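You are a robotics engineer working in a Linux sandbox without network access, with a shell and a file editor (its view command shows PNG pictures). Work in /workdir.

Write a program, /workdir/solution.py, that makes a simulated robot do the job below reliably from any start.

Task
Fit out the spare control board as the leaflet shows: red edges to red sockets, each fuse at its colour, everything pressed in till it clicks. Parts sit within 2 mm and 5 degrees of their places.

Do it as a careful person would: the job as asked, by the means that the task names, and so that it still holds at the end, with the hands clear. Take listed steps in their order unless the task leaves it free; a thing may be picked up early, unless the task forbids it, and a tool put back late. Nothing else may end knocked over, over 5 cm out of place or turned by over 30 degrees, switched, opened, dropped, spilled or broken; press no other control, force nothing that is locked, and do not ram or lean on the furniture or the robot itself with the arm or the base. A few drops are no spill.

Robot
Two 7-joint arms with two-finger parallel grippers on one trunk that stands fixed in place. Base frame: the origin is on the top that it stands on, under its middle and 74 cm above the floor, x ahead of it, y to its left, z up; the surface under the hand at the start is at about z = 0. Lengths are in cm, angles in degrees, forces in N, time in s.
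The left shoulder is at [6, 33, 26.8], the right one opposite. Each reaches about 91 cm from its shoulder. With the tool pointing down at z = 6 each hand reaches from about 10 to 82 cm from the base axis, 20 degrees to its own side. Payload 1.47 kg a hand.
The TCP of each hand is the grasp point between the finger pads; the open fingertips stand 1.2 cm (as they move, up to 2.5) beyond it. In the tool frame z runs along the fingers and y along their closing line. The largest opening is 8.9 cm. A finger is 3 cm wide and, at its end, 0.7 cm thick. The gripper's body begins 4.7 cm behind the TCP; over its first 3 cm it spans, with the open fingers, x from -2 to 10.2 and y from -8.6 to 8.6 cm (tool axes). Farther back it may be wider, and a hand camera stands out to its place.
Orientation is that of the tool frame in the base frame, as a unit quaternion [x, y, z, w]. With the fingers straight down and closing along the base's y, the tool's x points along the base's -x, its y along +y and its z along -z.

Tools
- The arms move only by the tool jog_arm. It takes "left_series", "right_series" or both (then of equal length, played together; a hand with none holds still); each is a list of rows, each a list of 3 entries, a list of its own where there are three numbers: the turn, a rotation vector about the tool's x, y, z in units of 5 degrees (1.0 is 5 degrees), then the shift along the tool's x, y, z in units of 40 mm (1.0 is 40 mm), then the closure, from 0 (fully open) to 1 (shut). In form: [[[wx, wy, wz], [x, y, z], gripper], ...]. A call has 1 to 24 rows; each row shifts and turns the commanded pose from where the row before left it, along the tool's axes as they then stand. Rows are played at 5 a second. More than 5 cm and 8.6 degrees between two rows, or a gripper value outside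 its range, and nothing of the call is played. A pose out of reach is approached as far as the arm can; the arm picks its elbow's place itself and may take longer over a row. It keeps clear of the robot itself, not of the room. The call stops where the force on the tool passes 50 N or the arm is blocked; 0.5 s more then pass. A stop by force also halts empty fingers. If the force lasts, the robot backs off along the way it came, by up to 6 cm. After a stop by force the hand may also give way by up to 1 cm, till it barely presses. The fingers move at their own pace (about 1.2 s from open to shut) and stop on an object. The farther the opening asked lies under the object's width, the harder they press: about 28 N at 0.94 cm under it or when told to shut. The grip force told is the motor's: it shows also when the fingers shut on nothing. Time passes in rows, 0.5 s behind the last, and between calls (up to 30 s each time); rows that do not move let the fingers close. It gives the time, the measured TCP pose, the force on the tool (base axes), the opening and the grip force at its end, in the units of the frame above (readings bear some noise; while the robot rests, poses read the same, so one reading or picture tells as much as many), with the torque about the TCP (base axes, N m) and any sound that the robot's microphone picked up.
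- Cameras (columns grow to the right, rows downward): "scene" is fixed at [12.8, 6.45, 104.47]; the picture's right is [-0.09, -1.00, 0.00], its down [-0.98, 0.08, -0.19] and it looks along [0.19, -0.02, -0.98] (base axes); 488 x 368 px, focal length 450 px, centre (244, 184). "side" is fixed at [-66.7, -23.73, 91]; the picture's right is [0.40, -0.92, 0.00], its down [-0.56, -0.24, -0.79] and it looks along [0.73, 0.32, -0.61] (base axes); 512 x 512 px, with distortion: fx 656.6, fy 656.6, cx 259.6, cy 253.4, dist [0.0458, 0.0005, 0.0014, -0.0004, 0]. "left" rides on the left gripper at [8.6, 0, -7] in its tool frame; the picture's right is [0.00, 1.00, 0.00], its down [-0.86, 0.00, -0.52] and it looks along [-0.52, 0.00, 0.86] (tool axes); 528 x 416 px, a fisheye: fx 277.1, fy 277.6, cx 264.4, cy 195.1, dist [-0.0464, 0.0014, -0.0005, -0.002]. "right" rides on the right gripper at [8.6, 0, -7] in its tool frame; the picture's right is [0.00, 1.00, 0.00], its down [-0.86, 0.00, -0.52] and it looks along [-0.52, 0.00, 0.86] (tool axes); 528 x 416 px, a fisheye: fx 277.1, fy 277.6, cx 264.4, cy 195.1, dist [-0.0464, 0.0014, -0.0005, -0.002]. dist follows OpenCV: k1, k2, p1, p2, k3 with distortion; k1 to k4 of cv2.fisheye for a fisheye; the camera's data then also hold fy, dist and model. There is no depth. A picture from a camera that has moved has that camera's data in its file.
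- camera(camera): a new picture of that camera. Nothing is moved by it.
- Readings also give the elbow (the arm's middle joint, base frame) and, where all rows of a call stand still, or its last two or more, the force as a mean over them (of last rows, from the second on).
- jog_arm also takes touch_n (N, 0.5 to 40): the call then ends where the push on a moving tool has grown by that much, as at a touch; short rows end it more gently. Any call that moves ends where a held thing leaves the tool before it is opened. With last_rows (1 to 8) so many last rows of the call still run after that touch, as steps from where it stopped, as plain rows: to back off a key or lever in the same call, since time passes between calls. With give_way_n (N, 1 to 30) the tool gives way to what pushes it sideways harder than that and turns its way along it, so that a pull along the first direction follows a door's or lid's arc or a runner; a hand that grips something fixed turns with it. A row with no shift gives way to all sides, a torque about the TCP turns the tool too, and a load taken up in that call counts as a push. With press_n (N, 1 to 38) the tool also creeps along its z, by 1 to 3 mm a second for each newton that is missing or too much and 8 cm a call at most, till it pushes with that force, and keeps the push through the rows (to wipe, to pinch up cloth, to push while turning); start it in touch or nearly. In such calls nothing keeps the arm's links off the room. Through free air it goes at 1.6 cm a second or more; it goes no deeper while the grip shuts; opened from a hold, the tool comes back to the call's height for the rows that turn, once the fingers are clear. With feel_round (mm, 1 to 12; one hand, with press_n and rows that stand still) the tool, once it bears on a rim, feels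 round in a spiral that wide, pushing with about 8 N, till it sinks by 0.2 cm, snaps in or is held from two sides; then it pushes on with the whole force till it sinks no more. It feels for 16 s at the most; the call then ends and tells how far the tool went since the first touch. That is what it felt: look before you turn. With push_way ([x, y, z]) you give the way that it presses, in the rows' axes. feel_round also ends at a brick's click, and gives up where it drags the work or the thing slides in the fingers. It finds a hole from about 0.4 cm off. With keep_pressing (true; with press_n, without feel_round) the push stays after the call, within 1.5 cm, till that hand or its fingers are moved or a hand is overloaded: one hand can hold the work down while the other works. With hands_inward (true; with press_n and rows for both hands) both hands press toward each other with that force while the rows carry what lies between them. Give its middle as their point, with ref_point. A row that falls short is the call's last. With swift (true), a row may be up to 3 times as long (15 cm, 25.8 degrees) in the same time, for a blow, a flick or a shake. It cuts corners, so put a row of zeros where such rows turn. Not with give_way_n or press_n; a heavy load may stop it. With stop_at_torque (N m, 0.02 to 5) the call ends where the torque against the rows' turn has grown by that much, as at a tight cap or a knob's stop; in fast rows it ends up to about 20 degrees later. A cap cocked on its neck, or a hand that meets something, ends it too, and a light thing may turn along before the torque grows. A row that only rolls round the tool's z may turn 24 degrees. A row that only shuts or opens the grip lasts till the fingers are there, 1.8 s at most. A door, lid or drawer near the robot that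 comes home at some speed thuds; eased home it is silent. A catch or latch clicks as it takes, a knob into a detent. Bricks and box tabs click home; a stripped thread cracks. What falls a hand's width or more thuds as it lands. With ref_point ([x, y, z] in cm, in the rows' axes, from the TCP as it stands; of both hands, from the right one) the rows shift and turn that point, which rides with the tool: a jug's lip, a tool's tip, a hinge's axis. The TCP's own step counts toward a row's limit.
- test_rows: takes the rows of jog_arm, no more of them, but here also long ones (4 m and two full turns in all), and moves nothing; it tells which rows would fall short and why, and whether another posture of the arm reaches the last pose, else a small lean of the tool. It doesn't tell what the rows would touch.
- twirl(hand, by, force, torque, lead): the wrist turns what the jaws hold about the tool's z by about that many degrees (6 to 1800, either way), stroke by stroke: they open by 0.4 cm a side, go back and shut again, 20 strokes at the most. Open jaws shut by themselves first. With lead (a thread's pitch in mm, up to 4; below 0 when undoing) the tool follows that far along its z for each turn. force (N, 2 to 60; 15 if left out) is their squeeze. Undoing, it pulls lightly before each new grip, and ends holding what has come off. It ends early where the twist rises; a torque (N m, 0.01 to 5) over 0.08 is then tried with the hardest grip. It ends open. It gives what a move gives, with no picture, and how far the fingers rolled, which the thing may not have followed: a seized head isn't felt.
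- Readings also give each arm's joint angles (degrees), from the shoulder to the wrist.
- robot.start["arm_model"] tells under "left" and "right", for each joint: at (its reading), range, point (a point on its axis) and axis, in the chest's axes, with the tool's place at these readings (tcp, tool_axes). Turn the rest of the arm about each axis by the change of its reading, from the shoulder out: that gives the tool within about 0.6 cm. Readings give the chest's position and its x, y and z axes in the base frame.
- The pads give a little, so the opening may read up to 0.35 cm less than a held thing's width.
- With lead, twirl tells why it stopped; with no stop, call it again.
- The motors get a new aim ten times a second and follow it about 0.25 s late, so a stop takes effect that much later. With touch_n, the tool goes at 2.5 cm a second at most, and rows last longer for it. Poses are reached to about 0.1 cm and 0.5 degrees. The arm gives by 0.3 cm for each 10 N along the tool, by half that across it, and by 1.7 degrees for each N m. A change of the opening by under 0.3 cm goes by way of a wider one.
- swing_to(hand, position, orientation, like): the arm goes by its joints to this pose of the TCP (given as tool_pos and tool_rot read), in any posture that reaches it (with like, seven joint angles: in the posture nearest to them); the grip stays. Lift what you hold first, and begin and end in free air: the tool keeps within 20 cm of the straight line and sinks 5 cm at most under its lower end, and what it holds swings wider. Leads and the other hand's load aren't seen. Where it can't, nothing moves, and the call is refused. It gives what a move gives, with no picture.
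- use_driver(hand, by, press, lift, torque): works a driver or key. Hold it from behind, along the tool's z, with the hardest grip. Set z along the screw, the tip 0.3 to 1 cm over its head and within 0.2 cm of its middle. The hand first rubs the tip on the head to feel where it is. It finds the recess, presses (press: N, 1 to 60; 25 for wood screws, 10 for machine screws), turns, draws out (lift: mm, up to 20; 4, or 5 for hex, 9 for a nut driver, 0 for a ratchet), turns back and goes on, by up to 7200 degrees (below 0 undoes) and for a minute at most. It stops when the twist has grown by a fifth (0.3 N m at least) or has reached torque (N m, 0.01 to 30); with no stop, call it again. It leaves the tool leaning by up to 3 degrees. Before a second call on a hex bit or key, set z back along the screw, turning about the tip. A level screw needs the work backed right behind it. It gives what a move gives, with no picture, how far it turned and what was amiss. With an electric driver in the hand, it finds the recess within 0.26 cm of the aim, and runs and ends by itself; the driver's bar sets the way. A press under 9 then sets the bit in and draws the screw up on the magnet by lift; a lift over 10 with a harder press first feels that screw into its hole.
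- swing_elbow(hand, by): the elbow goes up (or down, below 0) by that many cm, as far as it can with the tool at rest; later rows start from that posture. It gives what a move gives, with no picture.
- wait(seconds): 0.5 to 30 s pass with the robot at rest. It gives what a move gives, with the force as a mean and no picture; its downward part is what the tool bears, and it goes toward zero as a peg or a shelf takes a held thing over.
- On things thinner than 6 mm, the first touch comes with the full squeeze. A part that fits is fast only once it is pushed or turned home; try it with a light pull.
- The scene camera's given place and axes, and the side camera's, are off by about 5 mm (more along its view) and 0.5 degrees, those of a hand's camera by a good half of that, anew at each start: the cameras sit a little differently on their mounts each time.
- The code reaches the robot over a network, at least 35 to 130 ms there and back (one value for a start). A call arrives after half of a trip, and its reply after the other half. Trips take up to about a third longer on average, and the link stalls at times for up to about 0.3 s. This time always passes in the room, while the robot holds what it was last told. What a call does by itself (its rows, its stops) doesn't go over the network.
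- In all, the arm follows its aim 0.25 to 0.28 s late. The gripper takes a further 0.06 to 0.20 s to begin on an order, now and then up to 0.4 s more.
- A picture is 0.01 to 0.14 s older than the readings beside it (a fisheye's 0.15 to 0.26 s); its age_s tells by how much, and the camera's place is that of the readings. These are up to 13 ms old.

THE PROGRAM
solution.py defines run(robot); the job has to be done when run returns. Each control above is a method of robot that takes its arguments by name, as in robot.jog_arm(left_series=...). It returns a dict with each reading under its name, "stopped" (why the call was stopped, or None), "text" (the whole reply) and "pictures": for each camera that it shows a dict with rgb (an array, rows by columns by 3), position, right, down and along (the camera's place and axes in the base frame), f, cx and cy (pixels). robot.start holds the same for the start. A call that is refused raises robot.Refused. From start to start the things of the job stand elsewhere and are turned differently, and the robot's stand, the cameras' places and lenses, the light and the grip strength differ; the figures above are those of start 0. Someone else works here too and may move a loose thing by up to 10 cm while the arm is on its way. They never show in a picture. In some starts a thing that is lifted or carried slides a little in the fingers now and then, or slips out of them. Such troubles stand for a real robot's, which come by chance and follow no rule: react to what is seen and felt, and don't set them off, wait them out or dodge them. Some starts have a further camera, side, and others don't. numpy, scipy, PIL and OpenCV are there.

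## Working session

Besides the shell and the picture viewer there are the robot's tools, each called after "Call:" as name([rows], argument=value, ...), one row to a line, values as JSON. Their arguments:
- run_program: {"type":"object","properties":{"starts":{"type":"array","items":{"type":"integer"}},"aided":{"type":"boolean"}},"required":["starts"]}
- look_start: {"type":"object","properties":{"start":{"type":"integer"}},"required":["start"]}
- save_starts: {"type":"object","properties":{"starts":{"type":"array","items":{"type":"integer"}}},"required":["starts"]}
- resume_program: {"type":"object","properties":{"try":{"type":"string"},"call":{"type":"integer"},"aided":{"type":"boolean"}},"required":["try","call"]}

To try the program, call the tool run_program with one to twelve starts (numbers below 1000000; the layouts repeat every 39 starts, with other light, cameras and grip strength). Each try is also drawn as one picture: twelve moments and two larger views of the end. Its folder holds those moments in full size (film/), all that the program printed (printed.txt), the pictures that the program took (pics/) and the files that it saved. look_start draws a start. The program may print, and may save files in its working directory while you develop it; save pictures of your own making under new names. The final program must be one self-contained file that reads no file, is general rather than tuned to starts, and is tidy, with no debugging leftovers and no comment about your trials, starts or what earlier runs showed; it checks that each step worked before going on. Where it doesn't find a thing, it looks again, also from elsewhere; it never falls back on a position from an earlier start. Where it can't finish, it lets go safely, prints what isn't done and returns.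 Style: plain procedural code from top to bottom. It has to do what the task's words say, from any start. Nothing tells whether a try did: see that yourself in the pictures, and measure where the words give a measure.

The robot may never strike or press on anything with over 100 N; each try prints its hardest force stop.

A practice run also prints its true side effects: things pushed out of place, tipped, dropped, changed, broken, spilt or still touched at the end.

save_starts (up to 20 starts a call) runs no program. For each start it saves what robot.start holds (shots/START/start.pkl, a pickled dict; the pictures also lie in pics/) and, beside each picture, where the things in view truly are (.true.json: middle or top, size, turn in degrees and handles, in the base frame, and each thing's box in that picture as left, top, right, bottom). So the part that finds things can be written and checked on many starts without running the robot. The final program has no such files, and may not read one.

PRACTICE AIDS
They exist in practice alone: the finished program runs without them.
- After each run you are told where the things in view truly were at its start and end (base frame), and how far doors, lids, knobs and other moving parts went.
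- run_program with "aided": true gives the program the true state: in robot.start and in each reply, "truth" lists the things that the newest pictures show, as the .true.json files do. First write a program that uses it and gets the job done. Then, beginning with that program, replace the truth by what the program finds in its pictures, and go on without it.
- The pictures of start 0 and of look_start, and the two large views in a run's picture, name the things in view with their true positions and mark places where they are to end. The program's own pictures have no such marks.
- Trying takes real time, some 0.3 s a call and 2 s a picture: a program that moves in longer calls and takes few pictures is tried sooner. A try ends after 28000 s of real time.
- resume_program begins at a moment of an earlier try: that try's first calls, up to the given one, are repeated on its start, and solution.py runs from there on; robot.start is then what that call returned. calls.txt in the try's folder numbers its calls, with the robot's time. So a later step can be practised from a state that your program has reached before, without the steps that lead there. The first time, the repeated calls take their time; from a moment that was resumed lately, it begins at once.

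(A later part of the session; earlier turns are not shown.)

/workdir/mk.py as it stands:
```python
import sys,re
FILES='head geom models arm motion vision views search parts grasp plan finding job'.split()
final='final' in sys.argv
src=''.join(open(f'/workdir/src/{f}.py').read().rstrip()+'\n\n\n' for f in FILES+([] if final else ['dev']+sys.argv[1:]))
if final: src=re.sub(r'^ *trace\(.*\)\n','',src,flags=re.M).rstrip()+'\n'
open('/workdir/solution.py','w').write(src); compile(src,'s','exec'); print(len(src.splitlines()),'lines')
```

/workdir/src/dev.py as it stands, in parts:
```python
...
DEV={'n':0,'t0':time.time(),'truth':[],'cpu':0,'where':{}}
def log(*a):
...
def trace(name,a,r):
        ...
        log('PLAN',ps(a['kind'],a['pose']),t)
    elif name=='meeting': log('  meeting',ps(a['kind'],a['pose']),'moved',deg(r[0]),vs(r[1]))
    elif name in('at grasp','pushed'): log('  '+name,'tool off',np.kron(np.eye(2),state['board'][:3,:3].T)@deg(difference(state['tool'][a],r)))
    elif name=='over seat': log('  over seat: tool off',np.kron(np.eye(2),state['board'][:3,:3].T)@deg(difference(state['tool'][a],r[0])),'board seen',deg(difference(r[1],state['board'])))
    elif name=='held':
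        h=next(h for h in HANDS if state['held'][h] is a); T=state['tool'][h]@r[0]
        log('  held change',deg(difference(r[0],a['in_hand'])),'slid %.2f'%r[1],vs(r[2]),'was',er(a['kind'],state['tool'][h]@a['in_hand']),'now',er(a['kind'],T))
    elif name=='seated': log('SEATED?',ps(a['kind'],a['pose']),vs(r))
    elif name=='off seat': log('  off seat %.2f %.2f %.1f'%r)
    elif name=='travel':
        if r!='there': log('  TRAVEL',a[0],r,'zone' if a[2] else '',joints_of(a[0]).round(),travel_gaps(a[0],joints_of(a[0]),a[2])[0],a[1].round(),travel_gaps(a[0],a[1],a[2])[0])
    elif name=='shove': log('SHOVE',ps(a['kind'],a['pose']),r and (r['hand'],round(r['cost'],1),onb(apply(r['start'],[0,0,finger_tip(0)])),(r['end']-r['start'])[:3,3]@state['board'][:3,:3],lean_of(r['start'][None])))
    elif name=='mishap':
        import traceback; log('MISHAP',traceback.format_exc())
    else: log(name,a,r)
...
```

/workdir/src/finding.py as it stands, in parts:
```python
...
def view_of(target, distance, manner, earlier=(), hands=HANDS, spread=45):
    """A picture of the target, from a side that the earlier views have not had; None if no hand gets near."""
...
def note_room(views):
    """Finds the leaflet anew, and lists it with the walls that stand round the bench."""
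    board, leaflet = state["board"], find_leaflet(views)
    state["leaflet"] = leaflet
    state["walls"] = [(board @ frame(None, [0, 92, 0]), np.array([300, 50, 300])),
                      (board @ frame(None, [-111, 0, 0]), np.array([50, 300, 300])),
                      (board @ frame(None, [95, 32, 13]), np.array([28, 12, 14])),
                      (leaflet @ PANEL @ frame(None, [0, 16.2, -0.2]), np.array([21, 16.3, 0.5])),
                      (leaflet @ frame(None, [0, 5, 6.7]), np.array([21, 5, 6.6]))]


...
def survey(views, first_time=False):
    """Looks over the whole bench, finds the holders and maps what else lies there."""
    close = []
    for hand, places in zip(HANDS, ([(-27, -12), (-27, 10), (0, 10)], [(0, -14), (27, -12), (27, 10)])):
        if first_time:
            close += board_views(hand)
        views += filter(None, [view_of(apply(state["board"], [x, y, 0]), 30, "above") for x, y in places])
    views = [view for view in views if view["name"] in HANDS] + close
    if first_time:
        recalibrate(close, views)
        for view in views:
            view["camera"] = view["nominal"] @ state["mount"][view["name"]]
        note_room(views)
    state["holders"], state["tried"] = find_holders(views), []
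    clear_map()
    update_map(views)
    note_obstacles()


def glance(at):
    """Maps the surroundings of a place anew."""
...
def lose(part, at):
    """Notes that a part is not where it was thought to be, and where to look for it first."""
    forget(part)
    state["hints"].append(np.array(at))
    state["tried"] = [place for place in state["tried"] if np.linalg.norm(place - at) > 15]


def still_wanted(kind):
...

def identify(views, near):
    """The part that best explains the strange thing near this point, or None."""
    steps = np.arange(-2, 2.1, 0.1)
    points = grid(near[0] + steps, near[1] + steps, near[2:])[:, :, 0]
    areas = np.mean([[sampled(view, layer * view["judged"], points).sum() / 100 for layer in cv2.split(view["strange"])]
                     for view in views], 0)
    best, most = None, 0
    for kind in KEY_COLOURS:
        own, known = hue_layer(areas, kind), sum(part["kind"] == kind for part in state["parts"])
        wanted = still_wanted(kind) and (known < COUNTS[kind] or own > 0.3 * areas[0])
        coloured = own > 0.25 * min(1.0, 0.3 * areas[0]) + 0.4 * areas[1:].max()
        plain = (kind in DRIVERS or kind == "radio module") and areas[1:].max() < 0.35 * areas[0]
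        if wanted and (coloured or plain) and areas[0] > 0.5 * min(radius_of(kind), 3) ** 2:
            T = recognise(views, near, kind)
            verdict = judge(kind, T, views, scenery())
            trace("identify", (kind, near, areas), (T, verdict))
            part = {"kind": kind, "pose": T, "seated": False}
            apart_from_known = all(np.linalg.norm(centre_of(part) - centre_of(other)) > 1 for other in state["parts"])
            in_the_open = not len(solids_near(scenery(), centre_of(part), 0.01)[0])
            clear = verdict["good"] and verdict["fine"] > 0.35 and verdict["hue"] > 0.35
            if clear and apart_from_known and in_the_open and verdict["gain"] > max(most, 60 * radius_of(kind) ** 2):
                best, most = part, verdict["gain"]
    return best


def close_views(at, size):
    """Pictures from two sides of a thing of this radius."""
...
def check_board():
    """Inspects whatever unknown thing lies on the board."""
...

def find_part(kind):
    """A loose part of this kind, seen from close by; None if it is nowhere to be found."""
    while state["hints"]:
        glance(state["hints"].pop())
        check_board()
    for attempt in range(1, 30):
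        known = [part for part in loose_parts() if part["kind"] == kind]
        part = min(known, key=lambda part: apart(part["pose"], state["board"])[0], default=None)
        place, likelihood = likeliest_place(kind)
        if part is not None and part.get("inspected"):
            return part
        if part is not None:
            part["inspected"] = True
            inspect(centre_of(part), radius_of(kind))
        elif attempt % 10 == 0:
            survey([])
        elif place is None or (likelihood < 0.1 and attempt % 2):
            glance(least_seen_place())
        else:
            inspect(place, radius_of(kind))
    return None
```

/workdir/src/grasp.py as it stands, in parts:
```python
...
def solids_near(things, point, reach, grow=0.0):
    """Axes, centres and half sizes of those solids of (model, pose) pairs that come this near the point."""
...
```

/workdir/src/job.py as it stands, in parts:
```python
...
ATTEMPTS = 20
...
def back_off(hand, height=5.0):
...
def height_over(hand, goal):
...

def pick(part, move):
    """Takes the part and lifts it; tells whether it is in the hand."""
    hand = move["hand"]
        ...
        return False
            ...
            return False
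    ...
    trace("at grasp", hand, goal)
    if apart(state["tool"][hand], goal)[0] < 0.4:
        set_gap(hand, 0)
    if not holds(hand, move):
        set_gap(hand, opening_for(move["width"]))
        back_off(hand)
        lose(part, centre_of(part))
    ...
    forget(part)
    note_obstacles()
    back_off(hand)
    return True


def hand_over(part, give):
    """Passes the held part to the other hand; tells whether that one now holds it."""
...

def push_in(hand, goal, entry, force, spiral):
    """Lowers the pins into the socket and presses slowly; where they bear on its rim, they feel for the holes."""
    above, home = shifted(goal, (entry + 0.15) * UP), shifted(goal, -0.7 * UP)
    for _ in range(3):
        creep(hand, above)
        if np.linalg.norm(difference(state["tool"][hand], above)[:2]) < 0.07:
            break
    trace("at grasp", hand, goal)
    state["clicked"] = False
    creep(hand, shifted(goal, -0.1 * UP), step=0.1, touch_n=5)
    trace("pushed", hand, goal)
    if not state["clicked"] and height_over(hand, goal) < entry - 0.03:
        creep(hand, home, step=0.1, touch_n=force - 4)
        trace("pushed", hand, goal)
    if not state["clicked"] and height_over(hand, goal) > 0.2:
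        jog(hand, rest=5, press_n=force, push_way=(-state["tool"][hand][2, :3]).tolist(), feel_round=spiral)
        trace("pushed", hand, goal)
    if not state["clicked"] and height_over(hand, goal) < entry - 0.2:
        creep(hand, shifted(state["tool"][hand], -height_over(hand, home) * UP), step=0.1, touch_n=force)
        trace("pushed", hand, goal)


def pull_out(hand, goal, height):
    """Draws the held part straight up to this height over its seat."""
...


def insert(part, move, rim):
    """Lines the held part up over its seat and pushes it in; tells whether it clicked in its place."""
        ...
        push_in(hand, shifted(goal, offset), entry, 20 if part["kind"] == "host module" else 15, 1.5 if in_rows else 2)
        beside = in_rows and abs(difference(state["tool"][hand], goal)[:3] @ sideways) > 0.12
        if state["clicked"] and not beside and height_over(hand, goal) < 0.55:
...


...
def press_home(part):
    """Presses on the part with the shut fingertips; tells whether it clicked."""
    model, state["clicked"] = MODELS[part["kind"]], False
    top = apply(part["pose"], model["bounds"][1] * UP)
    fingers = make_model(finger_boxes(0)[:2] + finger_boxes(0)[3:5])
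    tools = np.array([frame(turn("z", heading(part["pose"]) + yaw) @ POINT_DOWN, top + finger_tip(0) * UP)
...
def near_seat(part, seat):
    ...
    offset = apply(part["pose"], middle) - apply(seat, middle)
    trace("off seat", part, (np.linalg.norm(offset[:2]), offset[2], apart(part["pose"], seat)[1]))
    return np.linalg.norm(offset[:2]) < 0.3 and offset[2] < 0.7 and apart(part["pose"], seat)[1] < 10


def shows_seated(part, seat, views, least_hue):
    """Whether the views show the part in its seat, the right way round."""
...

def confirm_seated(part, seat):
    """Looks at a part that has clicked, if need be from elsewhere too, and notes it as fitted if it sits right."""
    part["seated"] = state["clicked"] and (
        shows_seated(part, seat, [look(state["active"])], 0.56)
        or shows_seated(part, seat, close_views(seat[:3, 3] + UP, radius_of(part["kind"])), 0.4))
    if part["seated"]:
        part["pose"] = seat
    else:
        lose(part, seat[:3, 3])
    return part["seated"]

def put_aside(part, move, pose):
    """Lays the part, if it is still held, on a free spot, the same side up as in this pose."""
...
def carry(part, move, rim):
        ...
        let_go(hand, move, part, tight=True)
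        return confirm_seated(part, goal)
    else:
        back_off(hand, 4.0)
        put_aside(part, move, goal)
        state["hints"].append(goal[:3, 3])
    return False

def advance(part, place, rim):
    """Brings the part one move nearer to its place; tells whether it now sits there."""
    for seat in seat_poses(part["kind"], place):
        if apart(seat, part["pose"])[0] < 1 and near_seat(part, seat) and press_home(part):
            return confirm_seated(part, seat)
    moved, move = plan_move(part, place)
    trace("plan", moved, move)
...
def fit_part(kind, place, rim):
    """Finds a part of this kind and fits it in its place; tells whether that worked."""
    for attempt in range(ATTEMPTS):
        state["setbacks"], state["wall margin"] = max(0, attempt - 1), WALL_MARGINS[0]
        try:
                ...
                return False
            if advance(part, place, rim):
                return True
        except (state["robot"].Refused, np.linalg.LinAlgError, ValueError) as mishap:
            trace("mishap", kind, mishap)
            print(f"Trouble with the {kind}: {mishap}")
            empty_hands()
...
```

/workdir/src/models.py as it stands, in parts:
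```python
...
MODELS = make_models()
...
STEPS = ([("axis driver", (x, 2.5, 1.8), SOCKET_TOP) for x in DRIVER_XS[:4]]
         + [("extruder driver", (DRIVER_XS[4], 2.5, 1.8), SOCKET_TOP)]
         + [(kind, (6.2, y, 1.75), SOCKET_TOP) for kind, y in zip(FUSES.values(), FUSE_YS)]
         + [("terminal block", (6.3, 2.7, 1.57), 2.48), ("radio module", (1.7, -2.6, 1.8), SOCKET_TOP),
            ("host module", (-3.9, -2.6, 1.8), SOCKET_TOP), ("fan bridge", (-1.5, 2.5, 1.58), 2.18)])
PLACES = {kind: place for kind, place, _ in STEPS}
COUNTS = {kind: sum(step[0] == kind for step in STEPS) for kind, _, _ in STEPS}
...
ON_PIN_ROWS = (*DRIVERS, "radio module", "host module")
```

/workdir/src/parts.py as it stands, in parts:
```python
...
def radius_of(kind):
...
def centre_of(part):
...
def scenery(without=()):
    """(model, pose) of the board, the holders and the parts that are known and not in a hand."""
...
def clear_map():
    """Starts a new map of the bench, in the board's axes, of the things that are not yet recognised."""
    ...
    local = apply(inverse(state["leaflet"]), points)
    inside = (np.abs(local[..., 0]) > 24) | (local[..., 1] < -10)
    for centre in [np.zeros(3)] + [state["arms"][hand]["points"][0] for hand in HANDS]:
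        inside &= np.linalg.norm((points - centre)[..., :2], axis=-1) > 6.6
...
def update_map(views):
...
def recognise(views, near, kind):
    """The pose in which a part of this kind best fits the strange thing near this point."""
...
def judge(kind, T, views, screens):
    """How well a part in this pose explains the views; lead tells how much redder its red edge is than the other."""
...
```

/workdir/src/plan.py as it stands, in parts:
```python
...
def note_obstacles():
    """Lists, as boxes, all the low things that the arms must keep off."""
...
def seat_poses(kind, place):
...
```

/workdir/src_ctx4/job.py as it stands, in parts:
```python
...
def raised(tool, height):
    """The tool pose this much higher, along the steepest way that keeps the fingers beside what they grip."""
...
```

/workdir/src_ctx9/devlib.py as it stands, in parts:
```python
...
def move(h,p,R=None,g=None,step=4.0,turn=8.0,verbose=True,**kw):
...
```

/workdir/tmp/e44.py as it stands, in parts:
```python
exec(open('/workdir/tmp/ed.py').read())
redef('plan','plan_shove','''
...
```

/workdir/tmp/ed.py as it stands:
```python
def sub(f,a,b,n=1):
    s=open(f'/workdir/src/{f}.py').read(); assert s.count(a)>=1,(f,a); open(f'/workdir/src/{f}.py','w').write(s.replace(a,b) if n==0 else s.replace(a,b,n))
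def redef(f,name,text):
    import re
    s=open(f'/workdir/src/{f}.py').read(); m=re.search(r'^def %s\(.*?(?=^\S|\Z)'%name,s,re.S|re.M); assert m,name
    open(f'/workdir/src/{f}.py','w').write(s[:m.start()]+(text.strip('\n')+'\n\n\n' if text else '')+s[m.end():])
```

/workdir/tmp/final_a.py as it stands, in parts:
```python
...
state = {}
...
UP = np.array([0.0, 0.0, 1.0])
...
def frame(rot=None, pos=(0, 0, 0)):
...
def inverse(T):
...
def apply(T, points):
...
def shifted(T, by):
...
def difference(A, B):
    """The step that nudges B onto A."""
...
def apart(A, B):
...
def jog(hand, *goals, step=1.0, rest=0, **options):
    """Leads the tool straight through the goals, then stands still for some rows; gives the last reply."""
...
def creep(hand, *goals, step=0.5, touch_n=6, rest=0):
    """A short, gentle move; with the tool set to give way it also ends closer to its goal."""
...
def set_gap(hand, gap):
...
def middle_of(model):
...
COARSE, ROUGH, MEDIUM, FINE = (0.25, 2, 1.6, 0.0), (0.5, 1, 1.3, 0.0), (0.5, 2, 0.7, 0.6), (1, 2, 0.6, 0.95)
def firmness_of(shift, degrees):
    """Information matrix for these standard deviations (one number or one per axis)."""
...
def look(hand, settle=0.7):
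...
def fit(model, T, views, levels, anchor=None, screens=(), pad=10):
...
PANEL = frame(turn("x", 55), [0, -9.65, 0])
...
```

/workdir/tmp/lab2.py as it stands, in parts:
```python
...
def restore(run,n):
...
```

```bash
cd /workdir && cp -r src src_ctx10 && cat > tmp/e.py <<'E'
exec(open('tmp/ed.py').read())
redef('job','push_in','''
def push_in(hand, goal, entry, force, spiral):
    """Lowers the pins into the socket and presses; where they bear on its rim, they feel for the holes."""
    above = shifted(goal, (entry + 0.15) * UP)
    for _ in range(3):
        creep(hand, above)
        if np.linalg.norm(difference(state["tool"][hand], above)[:2]) < 0.07:
            break
    trace("at grasp", hand, goal)
    state["clicked"] = False
    creep(hand, shifted(goal, -0.1 * UP), step=0.1, touch_n=5)
    trace("pushed", hand, goal)
    pressing = {"rest": 5, "press_n": force, "push_way": (-state["tool"][hand][2, :3]).tolist()}
    if not state["clicked"] and height_over(hand, goal) > 0.2:
        jog(hand, feel_round=spiral, **pressing)
        trace("pushed", hand, goal)
    if not state["clicked"] and height_over(hand, goal) < entry - 0.2:
        jog(hand, **pressing)
        trace("pushed", hand, goal)
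''')
sub('job','sideways) > 0.12','sideways) > 0.16')
sub('job','''    if apart(state["tool"][hand], goal)[0] < 0.4:
        set_gap(hand, 0)
''','''    if apart(state["tool"][hand], goal)[0] < 0.4:
        if part["kind"] == "radio module" and move["width"] < 2:
            bear_down(hand, move, goal)
        set_gap(hand, 0)
''')
sub('job','''    note_obstacles()
    back_off(hand)
    return True
''','''    note_obstacles()
    if state["clicked"]:
        pull_out(hand, goal, 1.0)
    back_off(hand)
    return True
''')
s=open('src/job.py').read(); i=s.index('def pull_out'); j=s.index('def insert'); po=s[i:j]; open('src/job.py','w').write(s[:i]+s[j:])
sub('job','def pick(part, move):','''def bear_down(hand, move, goal):
    """Sets the nearly shut fingertips on the circuit board round a low shield, so that they get all of its height."""
    set_gap(hand, move["width"] + 0.2)
    creep(hand, raised(goal, -0.25), step=0.05, touch_n=2.5)
    trace("pushed", hand, goal)


'''+po+'def pick(part, move):')
sub('job','def shows_seated(','''def sits_true(part, seat):
    """Whether a part that has clicked is neither beside its socket nor aslant; after many setbacks, more will do."""
    offset = apply(inverse(seat), centre_of(part)) - middle_of(MODELS[part["kind"]])
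    slant, slack = np.degrees(np.arccos(min(1, part["pose"][2, 2]))), 1 + max(0, state["setbacks"] - 3) / 4
    trace("sits", offset, slant)
    if part["kind"] in ON_PIN_ROWS and (abs(offset[0]) > 0.14 * slack or slant > 4.5 * slack):
        return False
    return np.linalg.norm(offset[:2]) < 0.2 * slack


def shows_seated(''')
redef('job','confirm_seated','''
def confirm_seated(part, seat):
    """Looks at a part that has clicked, if need be from elsewhere too; tells whether it sits right."""
    if shows_seated(part, seat, [look(state["active"])], 0.56) and sits_true(part, seat):
        return True
    if shows_seated(part, seat, close_views(seat[:3, 3] + UP, radius_of(part["kind"])), 0.4):
        return sits_true(part, seat)
    lose(part, seat[:3, 3])
    return False
''')
sub('job','''        return confirm_seated(part, goal)
    else:
        back_off(hand, 4.0)
        put_aside(part, move, goal)
        state["hints"].append(goal[:3, 3])
''','''        return confirm_seated(part, goal)
    else:
        back_off(hand, 4.0)
        put_aside(part, move, goal)
        state["hints"].append((part["kind"], goal[:3, 3]))
''')
sub('job','''        if apart(seat, part["pose"])[0] < 1 and near_seat(part, seat) and press_home(part):
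            return confirm_seated(part, seat)
''','''        if near_seat(part, seat) and state["clicked"] and sits_true(part, seat):
            return True
        if near_seat(part, seat) and not state["clicked"] and press_home(part):
            return confirm_seated(part, seat)
''')
sub('job','''    trace("off seat", part, (np.linalg.norm(offset[:2]), offset[2], apart(part["pose"], seat)[1]))
''','''    trace("off seat", part, (np.linalg.norm(offset[:2]), offset[2], apart(part["pose"], seat)[1]))
''')
sub('job','''    model, state["clicked"] = MODELS[part["kind"]], False
    top = apply(part["pose"], model["bounds"][1] * UP)
''','''    top = apply(part["pose"], MODELS[part["kind"]]["bounds"][1] * UP)
''')
sub('job','''    for attempt in range(ATTEMPTS):
''','''    state["clicked"] = False
    for attempt in range(ATTEMPTS):
''')
sub('job','''            if advance(part, place, rim):
                return True
''','''            if advance(part, place, rim):
                part["seated"] = True
                part["pose"] = min(seat_poses(kind, place), key=lambda seat: apart(seat, part["pose"])[1])
                return True
''')
sub('finding','state["hints"].append(np.array(at))','state["hints"].append((part["kind"], np.array(at)))')
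sub('finding','''        glance(state["hints"].pop())
        check_board()
''','''        lost, at = state["hints"].pop()
        glance(at)
        check_board()
        check_seat(lost, at)
''')
sub('finding','def find_part(kind):','''def check_seat(kind, at):
    """Looks for a part lost at this place on its own socket, where its colours may not stand out from the board's."""
    seats = [state["board"] @ frame(None, place) for other, place, _ in STEPS if other == kind]
    seat, model = seats[-still_wanted(kind)], MODELS[kind]
    if sum(part["kind"] == kind for part in state["parts"]) == COUNTS[kind] or np.linalg.norm(seat[:2, 3] - at[:2]) > 5:
        return
    views, screens = close_views(seat[:3, 3] + UP, radius_of(kind)), scenery()
    if len(views) < 2:
        return
    update_map(views)
    poses = [recognise(views, seat[:3, 3] + UP, kind)]
    for T in (seat, shifted(seat, 0.5 * UP)):
        anchor = (T, 30 * firmness_of(0.4, 15))
        poses.append(fit(model, T, views, [(ROUGH, 4), (MEDIUM, 4), (FINE, 4)], anchor, screens)[0])
    verdicts = [judge(kind, T, views, screens) for T in poses]
    for T, verdict in sorted(zip(poses, verdicts), key=lambda pair: -pair[1]["fine"] * pair[1]["gain"]):
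        trace("identify", (kind, at, UP), (T, verdict))
        if is_new_part(kind, T, verdict):
            state["parts"].append({"kind": kind, "pose": T, "seated": False, "inspected": True})
            return


def find_part(kind):''')
sub('finding','def identify(views, near):','''def is_new_part(kind, T, verdict):
    """Whether a part in this pose is clearly seen, and is none of the things already known."""
    middle = apply(T, middle_of(MODELS[kind]))
    known = any(np.linalg.norm(middle - centre_of(part)) < 1 for part in state["parts"])
    buried = len(solids_near(scenery(), middle, 0.01)[0])
    clear = verdict["good"] and verdict["fine"] > 0.35 and verdict["hue"] > 0.35
    return clear and verdict["gain"] > 60 * radius_of(kind) ** 2 and not known and not buried


def identify(views, near):''')
s=open('src/finding.py').read(); i=s.index('            part = {"kind": kind, "pose": T, "seated": False}'); j=s.index('    return best\n\n\ndef close_views')
open('src/finding.py','w').write(s[:i]+'''            if is_new_part(kind, T, verdict) and verdict["gain"] > most:
                best, most = {"kind": kind, "pose": T, "seated": False}, verdict["gain"]
'''+s[j:])
sub('finding','''and lists it with the walls that stand round the bench."""''','''and lists it with the walls round the bench and the room behind and over the mast."""''')
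sub('finding','''                      (leaflet @ PANEL @ frame(None, [0, 16.2''','''                      (frame(None, [-62, 0, 0]), np.array([50, 22, 300])),
                      (frame(None, [0, 0, 130]), np.array([300, 300, 50])),
                      (leaflet @ PANEL @ frame(None, [0, 16.2''')
sub('finding','''        views += filter(None, [view_of(apply(state["board"], [x, y, 0]), 30, "above") for x, y in places])
''','''        targets = [np.maximum(apply(state["board"], [x, y, 0]), [14, -np.inf, 0]) for x, y in places]
        views += filter(None, [view_of(target, 30, "above") for target in targets])
''')
sub('parts','''    inside = (np.abs(local[..., 0]) > 24) | (local[..., 1] < -10)
''','''    inside = ((np.abs(local[..., 0]) > 24) | (local[..., 1] < -10)) & (points[..., 0] > -6)
''')
sub('dev',"    elif name=='off seat': log('  off seat %.2f %.2f %.1f'%r)","    elif name=='off seat':\n        if r[0]<1 and r[2]<90: log('  off seat %.2f %.2f %.1f'%r)\n    elif name=='sits': log('  sits',a,'%.1f'%r)")
E
python tmp/e.py && grep -n 'walls"\]\[' src/*.py; cat > tmp/t1.py <<'E'
exec(open('/workdir/tmp/lab2.py').read())
def vs(j): return 'sh %.2f fi %.2f hue %.2f lead %.2f g %d %s'%(j['share'],j['fine'],j['hue'],j['lead'],j['gain'],'GOOD' if j['good'] else 'bad')
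def trace(n,a,r):
    if n=='identify': print('   ',apply(inverse(state['board']),r[0][:3,3]).round(2),r[0][2,:3].round(2),vs(r[1]),is_new_part(a[0],*r))
for run,ns,kinds in (('029_start1',(117,118),['radio module']),('029_start23',(99,100),['radio module'])):
    V=[restore(run,n) for n in ns]; clear_map(); close_views=lambda *a:V
    for k in kinds:
        print(run,k); t=time.time(); check_seat(k,apply(state['board'],PLACES[k])); print(time.time()-t)
E
python tmp/t1.py; grep -n -B1 "  pic" runs/029_start8/log.txt | sed -n 1,40p | cut -c1-70
```

```text
029_start1 radio module
    [ 1.77 -2.63  2.11] [ 0.03 -0.07  1.  ] sh 0.96 fi 0.87 hue 0.52 lead 0.35 g 1239 GOOD True
2.023223400115967
029_start23 radio module
    [ 1.52 -2.61  2.44] [-0.21 -0.07  0.97] sh 0.95 fi 0.78 hue 0.73 lead 0.51 g 796 GOOD True
2.471790075302124
1-     jog l t 1.9 [29.6  41.2  36.16] lean 35 gap 0.02 F [-0.1, 0.1, 
2:  pic 1 left
3-     jog r t 4.6 [42.14  0.07 33.09] lean 35 gap 0.01 F [0.2, 0.3, 0
4:  pic 2 right
--
11-     swi l t 17.5 [4.49 1.55 8.98] lean 0 gap 0.02 F [0.1, 0.4, -0.
12:  pic 3 left
--
14-     swi l t 22.7 [ 1.04 -2.39  9.94] lean 15 gap 0.02 F [0.0, -0.2
15:  pic 4 left
--
17-     swi l t 27.9 [-4.76 -0.32  8.98] lean 0 gap 0.02 F [-0.4, 0.7,
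18:  pic 5 left
--
20-     swi l t 32.4 [-30.77 -11.51  19.57] lean 31 gap 0.02 F [0.2, 0
21:  pic 6 left
22-     swi l t 34.8 [-29.78   7.39  19.62] lean 31 gap 0.02 F [0.1, -
23:  pic 7 left
24-     swi l t 37.7 [-3.65 11.45 19.55] lean 31 gap 0.02 F [0.3, 0.4,
25:  pic 8 left
--
32-     swi r t 52.5 [ 2.76 -3.73  9.08] lean 0 gap 0.01 F [-0.4, 0.2,
33:  pic 9 right
--
38-     swi r t 62.9 [-1.23  4.59  9.  ] lean 0 gap 0.01 F [0.3, -0.5,
39:  pic 10 right
--
41-     swi r t 67.8 [2.39 1.07 9.98] lean 15 gap 0.01 F [-0.8, 0.7, 0
42:  pic 11 right
43-     swi r t 71.3 [  1.77 -10.66  19.63] lean 31 gap 0.01 F [0.6, 0
44:  pic 12 right
45-     swi r t 73.8 [25.95 -8.42 19.56] lean 31 gap 0.01 F [0.2, 0.6,
46:  pic 13 right
47-     swi r t 76.1 [30.35 11.74 19.54] lean 31 gap 0.01 F [-0.1, 0.0
48:  pic 14 right
--
53-     swi r t 96.7 [ 2.68 12.76 15.56] lean 0 gap 0.01 F [0.6, -0.7,
54:  pic 15 right
55-     swi r t 99.6 [-2.63  7.84 13.72] lean 28 gap 0.01 F [0.2, 0.5,
56:  pic 16 right
```

```bash
cd /workdir && cat > tmp/t1.py <<'E'
exec(open('/workdir/tmp/lab2.py').read())
def vs(j): return 'sh %.2f fi %.2f hue %.2f lead %.2f g %d %s'%(j['share'],j['fine'],j['hue'],j['lead'],j['gain'],'GOOD' if j['good'] else 'bad')
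best={}
def trace(n,a,r):
    if n=='identify':
        best.setdefault(a[0],[]).append((round(r[1]['fine'],2),round(r[1]['share'],2),int(r[1]['gain'])))
        if is_new_part(a[0],*r): print('   FP',run,a[0],apply(inverse(state['board']),r[0][:3,3]).round(2),r[0][2,:3].round(2),vs(r[1]))
for s in sys.argv[1:]:
  run='029_start'+s
  for ns in ((4,5),(9,11)):
    V=[restore(run,n) for n in ns]; restore(run,15)
    for v in V: v['camera']=v['nominal']@state['mount'][v['name']]
    close_views=lambda *a:V
    for k in COUNTS:
        state['parts']=[]; clear_map(); check_seat(k,apply(state['board'],[p for kk,p,_ in STEPS if kk==k][0]))
for k in best: print(k,len(best[k]),sorted(best[k])[-3:])
E
python tmp/t1.py 8 6 25 15 > tmp/o1 & python tmp/t1.py 20 22 27 29 > tmp/o2; wait; cat tmp/o1 tmp/o2
```

```text
   FP 029_start8 radio module [ 1.49 -2.37  1.48] [-0.23 -0.02  0.97] sh 0.69 fi 0.50 hue 0.74 lead 0.50 g 400 GOOD
   FP 029_start6 terminal block [6.33 2.59 2.42] [-0.03 -0.14  0.99] sh 0.54 fi 0.38 hue 0.95 lead 0.00 g 627 GOOD
   FP 029_start6 radio module [ 1.37 -2.89  1.92] [-0.16 -0.15  0.98] sh 0.55 fi 0.38 hue 0.77 lead 0.83 g 393 GOOD
   FP 029_start25 radio module [ 2.53 -1.91  3.34] [0.92 0.19 0.34] sh 0.74 fi 0.46 hue 0.44 lead 0.06 g 495 GOOD
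   FP 029_start15 radio module [ 3.09 -2.37  2.87] [1.   0.   0.08] sh 0.81 fi 0.47 hue 0.42 lead 0.05 g 378 GOOD
axis driver 24 [(0.4, 0.43, 39), (0.42, 0.57, 15), (0.46, 0.56, 256)]
extruder driver 24 [(0.24, 0.63, 331), (0.24, 0.64, 582), (0.28, 0.61, 110)]
red fuse 24 [(0.29, 0.46, 63), (0.29, 0.47, 96), (0.46, 0.68, 187)]
blue fuse 24 [(0.29, 0.65, 165), (0.39, 0.59, 190), (0.63, 0.52, 38)]
yellow fuse 24 [(0.38, 0.51, 63), (0.49, 0.52, 29), (0.51, 0.78, 273)]
terminal block 22 [(0.38, 0.54, 627), (0.48, 0.72, 46), (0.51, 0.68, 38)]
radio module 16 [(0.46, 0.74, 495), (0.47, 0.81, 378), (0.5, 0.69, 400)]
host module 24 [(-0.01, 0.32, 426), (0.06, 0.49, 1127), (0.1, 0.39, 167)]
fan bridge 24 [(-0.01, 0.08, 154), (-0.01, 0.38, 212), (0.23, 0.64, 3195)]
   FP 029_start22 radio module [ 1.47 -2.63  1.87] [-0.1  -0.03  1.  ] sh 0.61 fi 0.38 hue 0.77 lead 0.96 g 401 GOOD
   FP 029_start27 host module [-0.58 -8.23  0.28] [ 0.13 -0.    0.99] sh 0.94 fi 0.79 hue 0.90 lead 0.24 g 1362 GOOD
   FP 029_start27 radio module [ 1.37 -2.25  1.83] [-0.36 -0.02  0.93] sh 0.59 fi 0.36 hue 0.39 lead 0.38 g 360 GOOD
axis driver 24 [(0.28, 0.49, 117), (0.28, 0.49, 125), (0.3, 0.3, 181)]
extruder driver 24 [(0.38, 0.61, 345), (0.4, 0.55, 95), (0.43, 0.64, 504)]
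red fuse 24 [(0.37, 0.59, 109), (0.4, 0.51, 71), (0.42, 0.61, 108)]
blue fuse 24 [(0.35, 0.68, 219), (0.36, 0.69, 298), (0.39, 0.7, 228)]
yellow fuse 24 [(0.43, 0.51, 109), (0.45, 0.48, 99), (0.47, 0.47, 36)]
terminal block 24 [(0.52, 0.49, 58), (0.57, 0.73, 65), (0.59, 0.7, 61)]
radio module 21 [(0.38, 0.61, 401), (0.51, 0.73, 457), (0.6, 0.79, 540)]
host module 22 [(0.14, 0.16, 65), (0.31, 0.32, 381), (0.79, 0.94, 1362)]
fan bridge 24 [(-0.26, -0.25, -1062), (-0.13, 0.2, 986), (-0.13, 0.23, 1156)]
```

```bash
cd /workdir && cat > tmp/t4.py <<'E'
import re,glob,numpy as np
D={}
for f in glob.glob('runs/02[89]_*/log.txt'):
    for l in open(f):
        m=re.search(r'^(  identify|SEATED).*?(axis|extruder|red|blue|yellow|terminal|radio|host|fan) .*err.* sh (\S+) fi (\S+) .* g (\d+) GOOD',l)
        if m: D.setdefault((m[2],m[1].strip()),[]).append(float(m[3])+float(m[4]))
for k in sorted(D): print(k,len(D[k]),np.percentile(D[k],[0,10,50,90]).round(2))
E
python tmp/t4.py
```

```text
('axis', 'SEATED') 96 [1.3  1.43 1.56 1.67]
('axis', 'identify') 102 [1.3  1.57 1.69 1.77]
('blue', 'SEATED') 23 [1.01 1.17 1.31 1.47]
('blue', 'identify') 48 [1.23 1.33 1.58 1.71]
('extruder', 'SEATED') 24 [1.35 1.46 1.57 1.68]
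('extruder', 'identify') 26 [1.45 1.48 1.56 1.66]
('fan', 'SEATED') 20 [1.38 1.39 1.54 1.63]
('fan', 'identify') 26 [1.5  1.52 1.56 1.67]
('host', 'SEATED') 20 [1.12 1.28 1.46 1.55]
('host', 'identify') 32 [1.22 1.41 1.6  1.7 ]
('radio', 'SEATED') 20 [1.51 1.57 1.67 1.78]
('radio', 'identify') 53 [0.99 1.25 1.59 1.79]
('red', 'SEATED') 24 [1.08 1.12 1.27 1.5 ]
('red', 'identify') 28 [1.47 1.58 1.68 1.73]
('terminal', 'SEATED') 23 [1.26 1.32 1.65 1.73]
('terminal', 'identify') 28 [1.4  1.57 1.67 1.73]
('yellow', 'SEATED') 23 [1.12 1.23 1.43 1.74]
('yellow', 'identify') 28 [1.22 1.53 1.66 1.75]
```

```bash
cd /workdir && cat > tmp/e.py <<'E'
exec(open('tmp/ed.py').read())
sub('finding','''        if is_new_part(kind, T, verdict):
            state["parts"].append({''','''        if is_new_part(kind, T, verdict) and verdict["share"] + verdict["fine"] > 1.42:
            state["parts"].append({''')
E
python tmp/e.py; cat > src/x7.py <<'E'
_sits=sits_true; _fit=fit_part; _pull=pull_out
def fit_part(kind,place,rim):
    DEV['redo']=not (kind=='axis driver' and place[0] in(-5.7,-1.5)) and kind not in('red fuse','fan bridge'); return _fit(kind,place,rim)
def sits_true(part,seat):
    r=_sits(part,seat); return r and not DEV['redo']
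def pull_out(*a):
    if sys._getframe(1).f_code.co_name=='pick': DEV['redo']=False
    return _pull(*a)
import sys
E
python mk.py x7 && python tmp/lint.py
```

```text
2767 lines
unused top run
UNDEFINED jog step
UNDEFINED jog rest
UNDEFINED creep touch_n
UNDEFINED creep step
UNDEFINED creep rest
keys once ['rest', 'red hole', 'press_n', 'push_way', '_series']
```

Call:
run_program(starts=[33,38], aided=true)

```text
start 33: the program ran to its end; ended at 1508 s after 908 calls; force stops 0; side effects: none; picture: runs/030_start33/film.png
truly, at the start (base frame, cm): axis driver middle [19.5, 19.8, 1.1], turned -110.0 degrees; axis driver middle [40.9, 28.1, 0.7], turned 99.0 degrees; axis driver middle [31.3, 44.8, 1.1], turned -102.0 degrees; axis driver middle [18.1, 36.2, 1.1], turned -130.0 degrees; extruder driver middle [23.7, 17.5, 0.7], turned 24.0 degrees; blade fuse middle [36.9, -9.6, 0.9], turned 75.0 degrees; blade fuse middle [25.2, -7.1, 0.3], turned 163.0 degrees; blade fuse middle [26.5, -1.7, 0.3], turned 30.0 degrees; host module middle [45.6, 4.6, 1.0], turned -17.0 degrees; radio module middle [16.9, -7.6, 0.7], turned -2.0 degrees; terminal block middle [18.1, 6.2, 1.1], turned -84.0 degrees; fan bridge middle [47.4, 19.9, 2.0], turned 98.0 degrees; driver holder middle [40.5, 38.9, 0.7], turned -94.0 degrees; leaflet middle [63.4, 16.0, 13.3], turned -90.0 degrees; module holder middle [38.0, -9.4, 0.7], turned -92.0 degrees
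truly, at the end (base frame, cm): axis driver middle [35.0, 19.7, 2.9], turned -90.0 degrees; axis driver middle [35.0, 21.8, 2.9], turned -90.0 degrees; axis driver middle [35.0, 17.6, 2.9], turned -90.0 degrees; axis driver middle [35.0, 15.5, 2.9], turned -91.0 degrees; extruder driver middle [35.0, 13.4, 2.9], turned -90.0 degrees; blade fuse middle [31.7, 10.0, 2.6], turned 89.0 degrees; blade fuse middle [30.1, 10.0, 2.6], turned -90.0 degrees; blade fuse middle [28.5, 9.9, 2.6], turned 90.0 degrees; host module middle [29.9, 20.0, 2.8], turned -91.0 degrees; radio module middle [30.0, 14.4, 2.5], turned -90.0 degrees; terminal block middle [35.2, 9.8, 2.7], turned -90.0 degrees; fan bridge middle [35.0, 17.6, 3.7], turned -90.0 degrees; guide wheel middle [33.5, -50.0, 0.5], turned -90.0 degrees; round spacer middle [39.5, -62.0, 0.5], turned -90.0 degrees; guide wheel middle [33.5, -62.0, 0.5], turned -90.0 degrees; slotted rail middle [46.0, -67.0, 1.0], turned -90.0 degrees
All parts are fitted.

start 38: the program ran to its end; ended at 1483 s after 887 calls; force stops 0; side effects: none; picture: runs/030_start38/film.png
truly, at the start (base frame, cm): axis driver middle [52.1, 34.7, 1.1], turned 169.0 degrees; axis driver middle [22.8, 26.8, 1.1], turned -25.0 degrees; axis driver middle [19.2, 10.6, 1.1], turned 0.0 degrees; axis driver middle [30.6, 50.5, 0.7], turned 126.0 degrees; extruder driver middle [20.9, 15.7, 1.1], turned 130.0 degrees; blade fuse middle [46.8, -14.5, 0.3], turned 39.0 degrees; blade fuse middle [50.6, -19.1, 0.3], turned -90.0 degrees; blade fuse middle [40.3, -9.8, 0.3], turned -96.0 degrees; host module middle [23.1, -13.2, 1.1], turned 144.0 degrees; radio module middle [17.0, 4.8, 0.7], turned 53.0 degrees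; terminal block middle [46.1, -7.4, 1.1], turned -4.0 degrees; fan bridge middle [44.7, 2.8, 2.0], turned -102.0 degrees; leaflet middle [61.2, 10.3, 13.3], turned -92.0 degrees; driver holder middle [30.3, 40.4, 0.7], turned -83.0 degrees; module holder middle [31.5, -8.7, 0.7], turned -88.0 degrees
truly, at the end (base frame, cm): axis driver middle [35.0, 17.6, 2.9], turned -90.0 degrees; axis driver middle [35.0, 21.8, 2.9], turned -90.0 degrees; axis driver middle [35.0, 19.7, 2.9], turned -90.0 degrees; axis driver middle [35.0, 15.5, 2.9], turned -90.0 degrees; extruder driver middle [35.0, 13.4, 2.9], turned -90.0 degrees; blade fuse middle [31.7, 9.9, 2.6], turned -90.0 degrees; blade fuse middle [30.1, 9.8, 2.6], turned -91.0 degrees; blade fuse middle [28.5, 9.8, 2.6], turned -90.0 degrees; host module middle [29.9, 20.0, 2.8], turned -89.0 degrees; radio module middle [30.0, 14.4, 2.5], turned -90.0 degrees; terminal block middle [35.2, 9.8, 2.7], turned -90.0 degrees; fan bridge middle [35.0, 17.6, 3.7], turned -90.0 degrees; guide wheel middle [33.5, -50.0, 0.5], turned -90.0 degrees; round spacer middle [39.5, -62.0, 0.5], turned -90.0 degrees; guide wheel middle [33.5, -62.0, 0.5], turned -90.0 degrees; slotted rail middle [46.0, -67.0, 1.0], turned -90.0 degrees
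All parts are fitted.
```

```bash
cd /workdir; python tmp/sm.py 030; python tmp/fin.py 030; grep -h " sits" runs/030*/log.txt | sed 's/  sits //' | tr -s ' ' | tr '\n' ' ' | cut -c1-2500; for s in 33 38; do python tmp/lg.py 030_start$s 'PLAN radio' 14 | cut -c1-160; done
```

```text
030_start33 67:axis Hl oo!SI | 148:axis Fr oo!SS | 195:axis Fl Ix4 | 232:axis Fl Ix4 | 267:axis Fl IIIi | 302:axis Fl IIIi | 336:axis Fl IIIi | 371:axis Fl Ix4 | 407:axis Fl (pop)oo!SI | 448:axis Fl oo!SI | 493:axis Fl oo!SS | 538:axis Fl I | 565:axis Fl I | 592:axis Fl (pop)oo!SIx4i | 644:extr Hr oo!SS | 718:extr Fl (pop)oo!SII | 762:red Fr oo!S | 813:blue Hl oo!SS | 897:blue Fr (pop)oo!S | 934:yell Hr oo!SS | 1004:yell Fl (pop)oo!SI | 1050:term Fl bI | 1071:term Fl oo!SS | 1117:term Fl (pop)oo!SI | 1158:radi Fl oo!SS | 1210:radi Fl (pop)oo!S | 1251:host Fl oo!SS | 1298:host Fl (pop)oo!S | 1335:fan Fl oo!S
030_start38 75:axis Fr bI | 95:axis Fr oo!SI | 140:axis Fr oo!SS | 189:axis Fl [5id] | 234:axis Fl [5id] | 273:axis Fl (pop)oo!SI | 319:axis Fl oo!SI | 364:axis Hl oo!SS | 437:axis Fl IiiIbi | 485:axis Fl Iii | 522:axis Fl (pop)oo!SIIi | 564:extr Fr oo!SS | 618:extr Fl IIi | 662:extr Fl IIi | 700:extr Fl (pop)oo!SIi | 744:red Hr oo!SI | 815:blue Fl oo!SS | 866:blue Fl (pop)oo!SI | 914:yell Hr oo!SS | 985:yell Fl (pop)oo!SI | 1035:term Fl oo!SS | 1087:term Fl (pop)oo!SI | 1128:radi Fl oo!SS | 1182:radi Fl (pop)oo!S | 1221:host Fl oo!SS | 1268:host Fl (pop)oo!S | 1303:fan Fl oo!S
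33 0:0,-3,1 1:0,-2,0 2:0,0,0 3:0,0,0 4:0,1,0 5:-9,2,-4f 6:-8,3,-4f 7:3,3,-4f 8:-1,3,2 9:3,11,0f 10:2,-2,-4 11:0,-1,14
38 0:1,1,0 1:1,1,0 2:1,0,0 3:0,0,0 4:0,-1,0 5:0,-1,-4f 6:9,-1,-4f 7:9,-2,-4f 8:0,-1,2 9:0,9,0f 10:0,0,-5f 11:0,0,13
[-0.05 -0.01 -0. ] 2.7 [-0.04 0.01 -0. ] 2.9 [-0.07 -0.03 0.02] 0.6 [-0.07 -0.03 0.02] 0.6 [ 0.01 -0.03 0.01] 0.2 [-0.01 -0.01 -0.04] 0.1 [-0.01 -0.01 0. ] 0.2 [ 0.01 -0.03 -0.01] 0.4 [-0.03 -0.03 0.01] 0.3 [-0.01 -0.02 -0.02] 0.3 [-0.02 0.02 0. ] 2.3 [-0.02 -0. 0. ] 0.9 [0.02 0.01 0.01] 1.8 [ 0.02 -0.01 0.02] 0.3 [ 0.02 -0.01 0.02] 0.3 [ 0.01 0.01 -0.02] 0.5 [ 0. -0. -0.01] 0.2 [-0.01 0.02 0. ] 1.4 [ 0.01 -0.03 0. ] 2.4 [ 0.02 -0. -0. ] 0.4 [ 0.02 -0. -0. ] 0.4 [ 0.04 -0.01 0. ] 4.0 [ 0.06 -0.07 0.01] 2.2 [-0.04 0.04 0. ] 0.6 [-0.08 0.03 0. ] 0.9 [-0.08 0.03 0. ] 0.9 [-0.11 -0.07 -0. ] 2.7 [ 0.02 0.03 -0. ] 3.2 [ 0.05 0.02 -0.02] 1.3 [ 0.05 0.02 -0.02] 1.3 [-0.06 -0.01 -0. ] 2.1 [-0.04 0.01 0.01] 1.2 [-0.01 0.05 0.02] 1.6 [-0.01 0.05 0.02] 1.6 [ 0.03 -0.03 0. ] 0.9 [0.04 0.05 0.01] 3.1 [ 0.04 0.04 -0.02] 2.7 [ 0.04 0.04 -0.02] 2.7 [0.01 0.08 0.01] 1.1 [ 0. -0.01 0. ] 2.1 [ 0.03 0. -0.06] 0.1 [ 0.03 0. -0.06] 0.1 [ 0. -0.02 0. ] 0.2 [0.02 0.01 0.08] 0.6 [ 0.04 0.02 -0. ] 2.5 [0.04 0.01 0. ] 1.2 [ 0.01 -0. -0.01] 0.3 [ 0.01 -0. -0.01] 0.3 [-0.01 0.02 0.03] 0.2 [-0.02 0.01 0.01] 0.3 [ 0.02 -0. 0. ] 1.0 [ 0.02 0. -0. ] 1.5 [ 0.03 -0. 0. ] 1.1 [0.03 0. 0.01] 0.5 [0.03 0. 0.01] 0.5 [-0. 0.01 0.02] 0.5 [-0. 0. 0.03] 0.4 [ 0.02 -0.03 0. ] 1.1 [ 0.04 -0.04 0. ] 1.1 [ 0.02 -0. 0.02] 0.8 [ 0.02 -0. 0.02] 0.8 [ 0.02 -0. 0.04] 0.6 [-0.03 0. 0.02] 0.3 [ 0.02 -0.03 0. ] 0.2 [-0.02 0.02 -0.01] 5.7 [-0.03 -0.05 0. ] 1.4 [-0.06 0.01 -0.01] 1.8 [-0.06 0.01 -0.01] 1.8 [ 0.01 -0.01 -0. ] 1.2 [ 0.03 -0.01 -0. ] 1.3 [ 0.02 -0.02 -0.02] 2.2 [ 0.02 -0.02 -0.02] 2.2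 [-0.06 0.03 -0. ] 1.5 [-0.01 0.01 0. ] 2.1 [0.02 0.01 0.01] 1.1 [0.02 0.01 0.01] 1.1 [-0.07 -0.01 0.01] 0.7 [-0.02 0.05 0.01] 0.3 [-0.04 0.04 0.02] 1.7 [-0.04 0.04 0.02] 1.7 [-0.03 0.07 0.01] 0.3 [-0.02 -0.03 0.03] 1.7 [-0.02 0.03 0.06] 0.9 [-0.02 0.03 0.06] 0.9 [-0.02 0.06 0.02] 0.7 [-0.06 -0.01 0.07] 0.5 
1158 PLAN radio module [23.81 -15.57 .69] up [-.01 -. 1.] [err 3,-4,-3 tilt 1/0] FIT left cost 1.65 grip 1,0 bite .28 tip [. .51 1.14] lean 1 -> 0 to [1.7 -2.6 
1163  refit radio module [23.86 -15.53 .73] up [-. . 1.] [err 8,0,1 tilt 0/0] moved [.05 -.05 .04 .29 -.53 -.16] sh .93 fi .76 hue .74 lead .78 g 346 GOOD
1166  refit radio module [23.83 -15.54 .72] up [-. -.01 1.] [err 5,-1,0 tilt 1/0] moved [-.01 .03 -.01 -.75 .24 .25] sh .84 fi .61 hue .74 lead .78 g 277 GOOD
1168  at grasp tool off [.08 -.06 -.04 .24 .68 -.27]
1170  jog l t 1293.1 [23.36 -15.54 3.49] lean 1 gap 1.61 F [-.5, -.5, .1] STOP touch
1171  pushed tool off [.08 -.03 -.16 .23 .04 .22]
1179  held change [.05 . .05 . .63 .09] slid .00 sh .81 fi .61 hue .57 lead .73 g 210 GOOD was [err -1,7,-2 tilt 0/0] now [err -1,2,-6 tilt 1/0]
1180  over seat: tool off [-.03 .06 2.73 -.85 -.16 -.17] board seen [-.03 -.03 -.01 . .02 .03]
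1183  held change [. . -.01 -.04 -.03 .07] slid .00 sh .88 fi .63 hue .57 lead .73 g 245 GOOD was [err 1,9,2 tilt 0/1] now [err 1,8,2 tilt 0/1]
1184  over seat: tool off [.02 -.05 1.12 -.14 -.11 .34] board seen [.01 -.01 -. -. . -.]
1187  at grasp tool off [-.02 .06 .8 -.2 -.09 .33]
1188  jog l t 1310.9 [1.71 -2.08 5.77] lean 1 gap 1.46 F [.5, -1.7, 1.2] STOP touch
1189  pushed tool off [. .06 .43 -.2 -.2 -.12]
1190  jog l t 1314.5 [1.74 -2.07 5.29] lean 0 gap 1.46 F [.0, -.2, 1.3] STOP it sank and bears again, or is held from two sides HEARD snap
1128 PLAN radio module [11.27 -15.49 .74] up [. -.01 1.] [err 1,0,1 tilt 0/0] FIT left cost 1.92 grip 1,0 bite .29 tip [. .29 1.13] lean 0 -> 0 to [1.7 -2.6 1.8
1133  refit radio module [11.27 -15.5 .75] up [-. -. 1.] [err 2,-1,1 tilt 0/0] moved [-.02 -.01 . . .41 -.09] sh .91 fi .78 hue .74 lead .70 g 296 GOOD
1136  refit radio module [11.24 -15.47 .75] up [-. -. 1.] [err -1,2,2 tilt 0/0] moved [.03 .03 . -.06 -.11 .29] sh .80 fi .67 hue .74 lead .73 g 164 GOOD
1138  at grasp tool off [.03 .03 -.07 -.21 -.06 -.24]
1140  jog l t 1274.5 [11.09 -15.68 3.51] lean 0 gap 1.59 F [.2, -.3, .9] STOP touch
1141  pushed tool off [.04 .03 -.17 -.1 -.1 -.24]
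1151  held change [.05 . .04 -.03 .18 .06] slid .00 sh .86 fi .70 hue .52 lead .37 g 166 GOOD was [err 4,4,-2 tilt 0/1] now [err 4,-1,-7 tilt 0/1]
1152  over seat: tool off [.04 . 2.73 -.06 -.06 -.18] board seen [.02 .04 .01 .05 .03 .01]
1155  held change [-. . -.01 .04 -.26 -.02] slid .00 sh .91 fi .73 hue .52 lead .37 g 206 GOOD was [err -3,4,-3 tilt 0/1] now [err -3,4,-2 tilt 0/1]
1156  over seat: tool off [-.02 .02 1.06 .17 -.1 -.18] board seen [.04 .04 .03 .03 -.02 .01]
1159  at grasp tool off [-.03 -.01 .76 .14 .36 .2]
1160  jog l t 1294.5 [1.71 -2.22 5.83] lean 0 gap 1.45 F [.6, -1.1, 1.4] STOP touch
1161  pushed tool off [.04 .05 .48 .14 .36 .2]
1162  jog l t 1298.8 [1.69 -2.22 5.31] lean 1 gap 1.45 F [-.4, -.4, .7] STOP it sank and bears again, or is held from two sides HEARD snap
```

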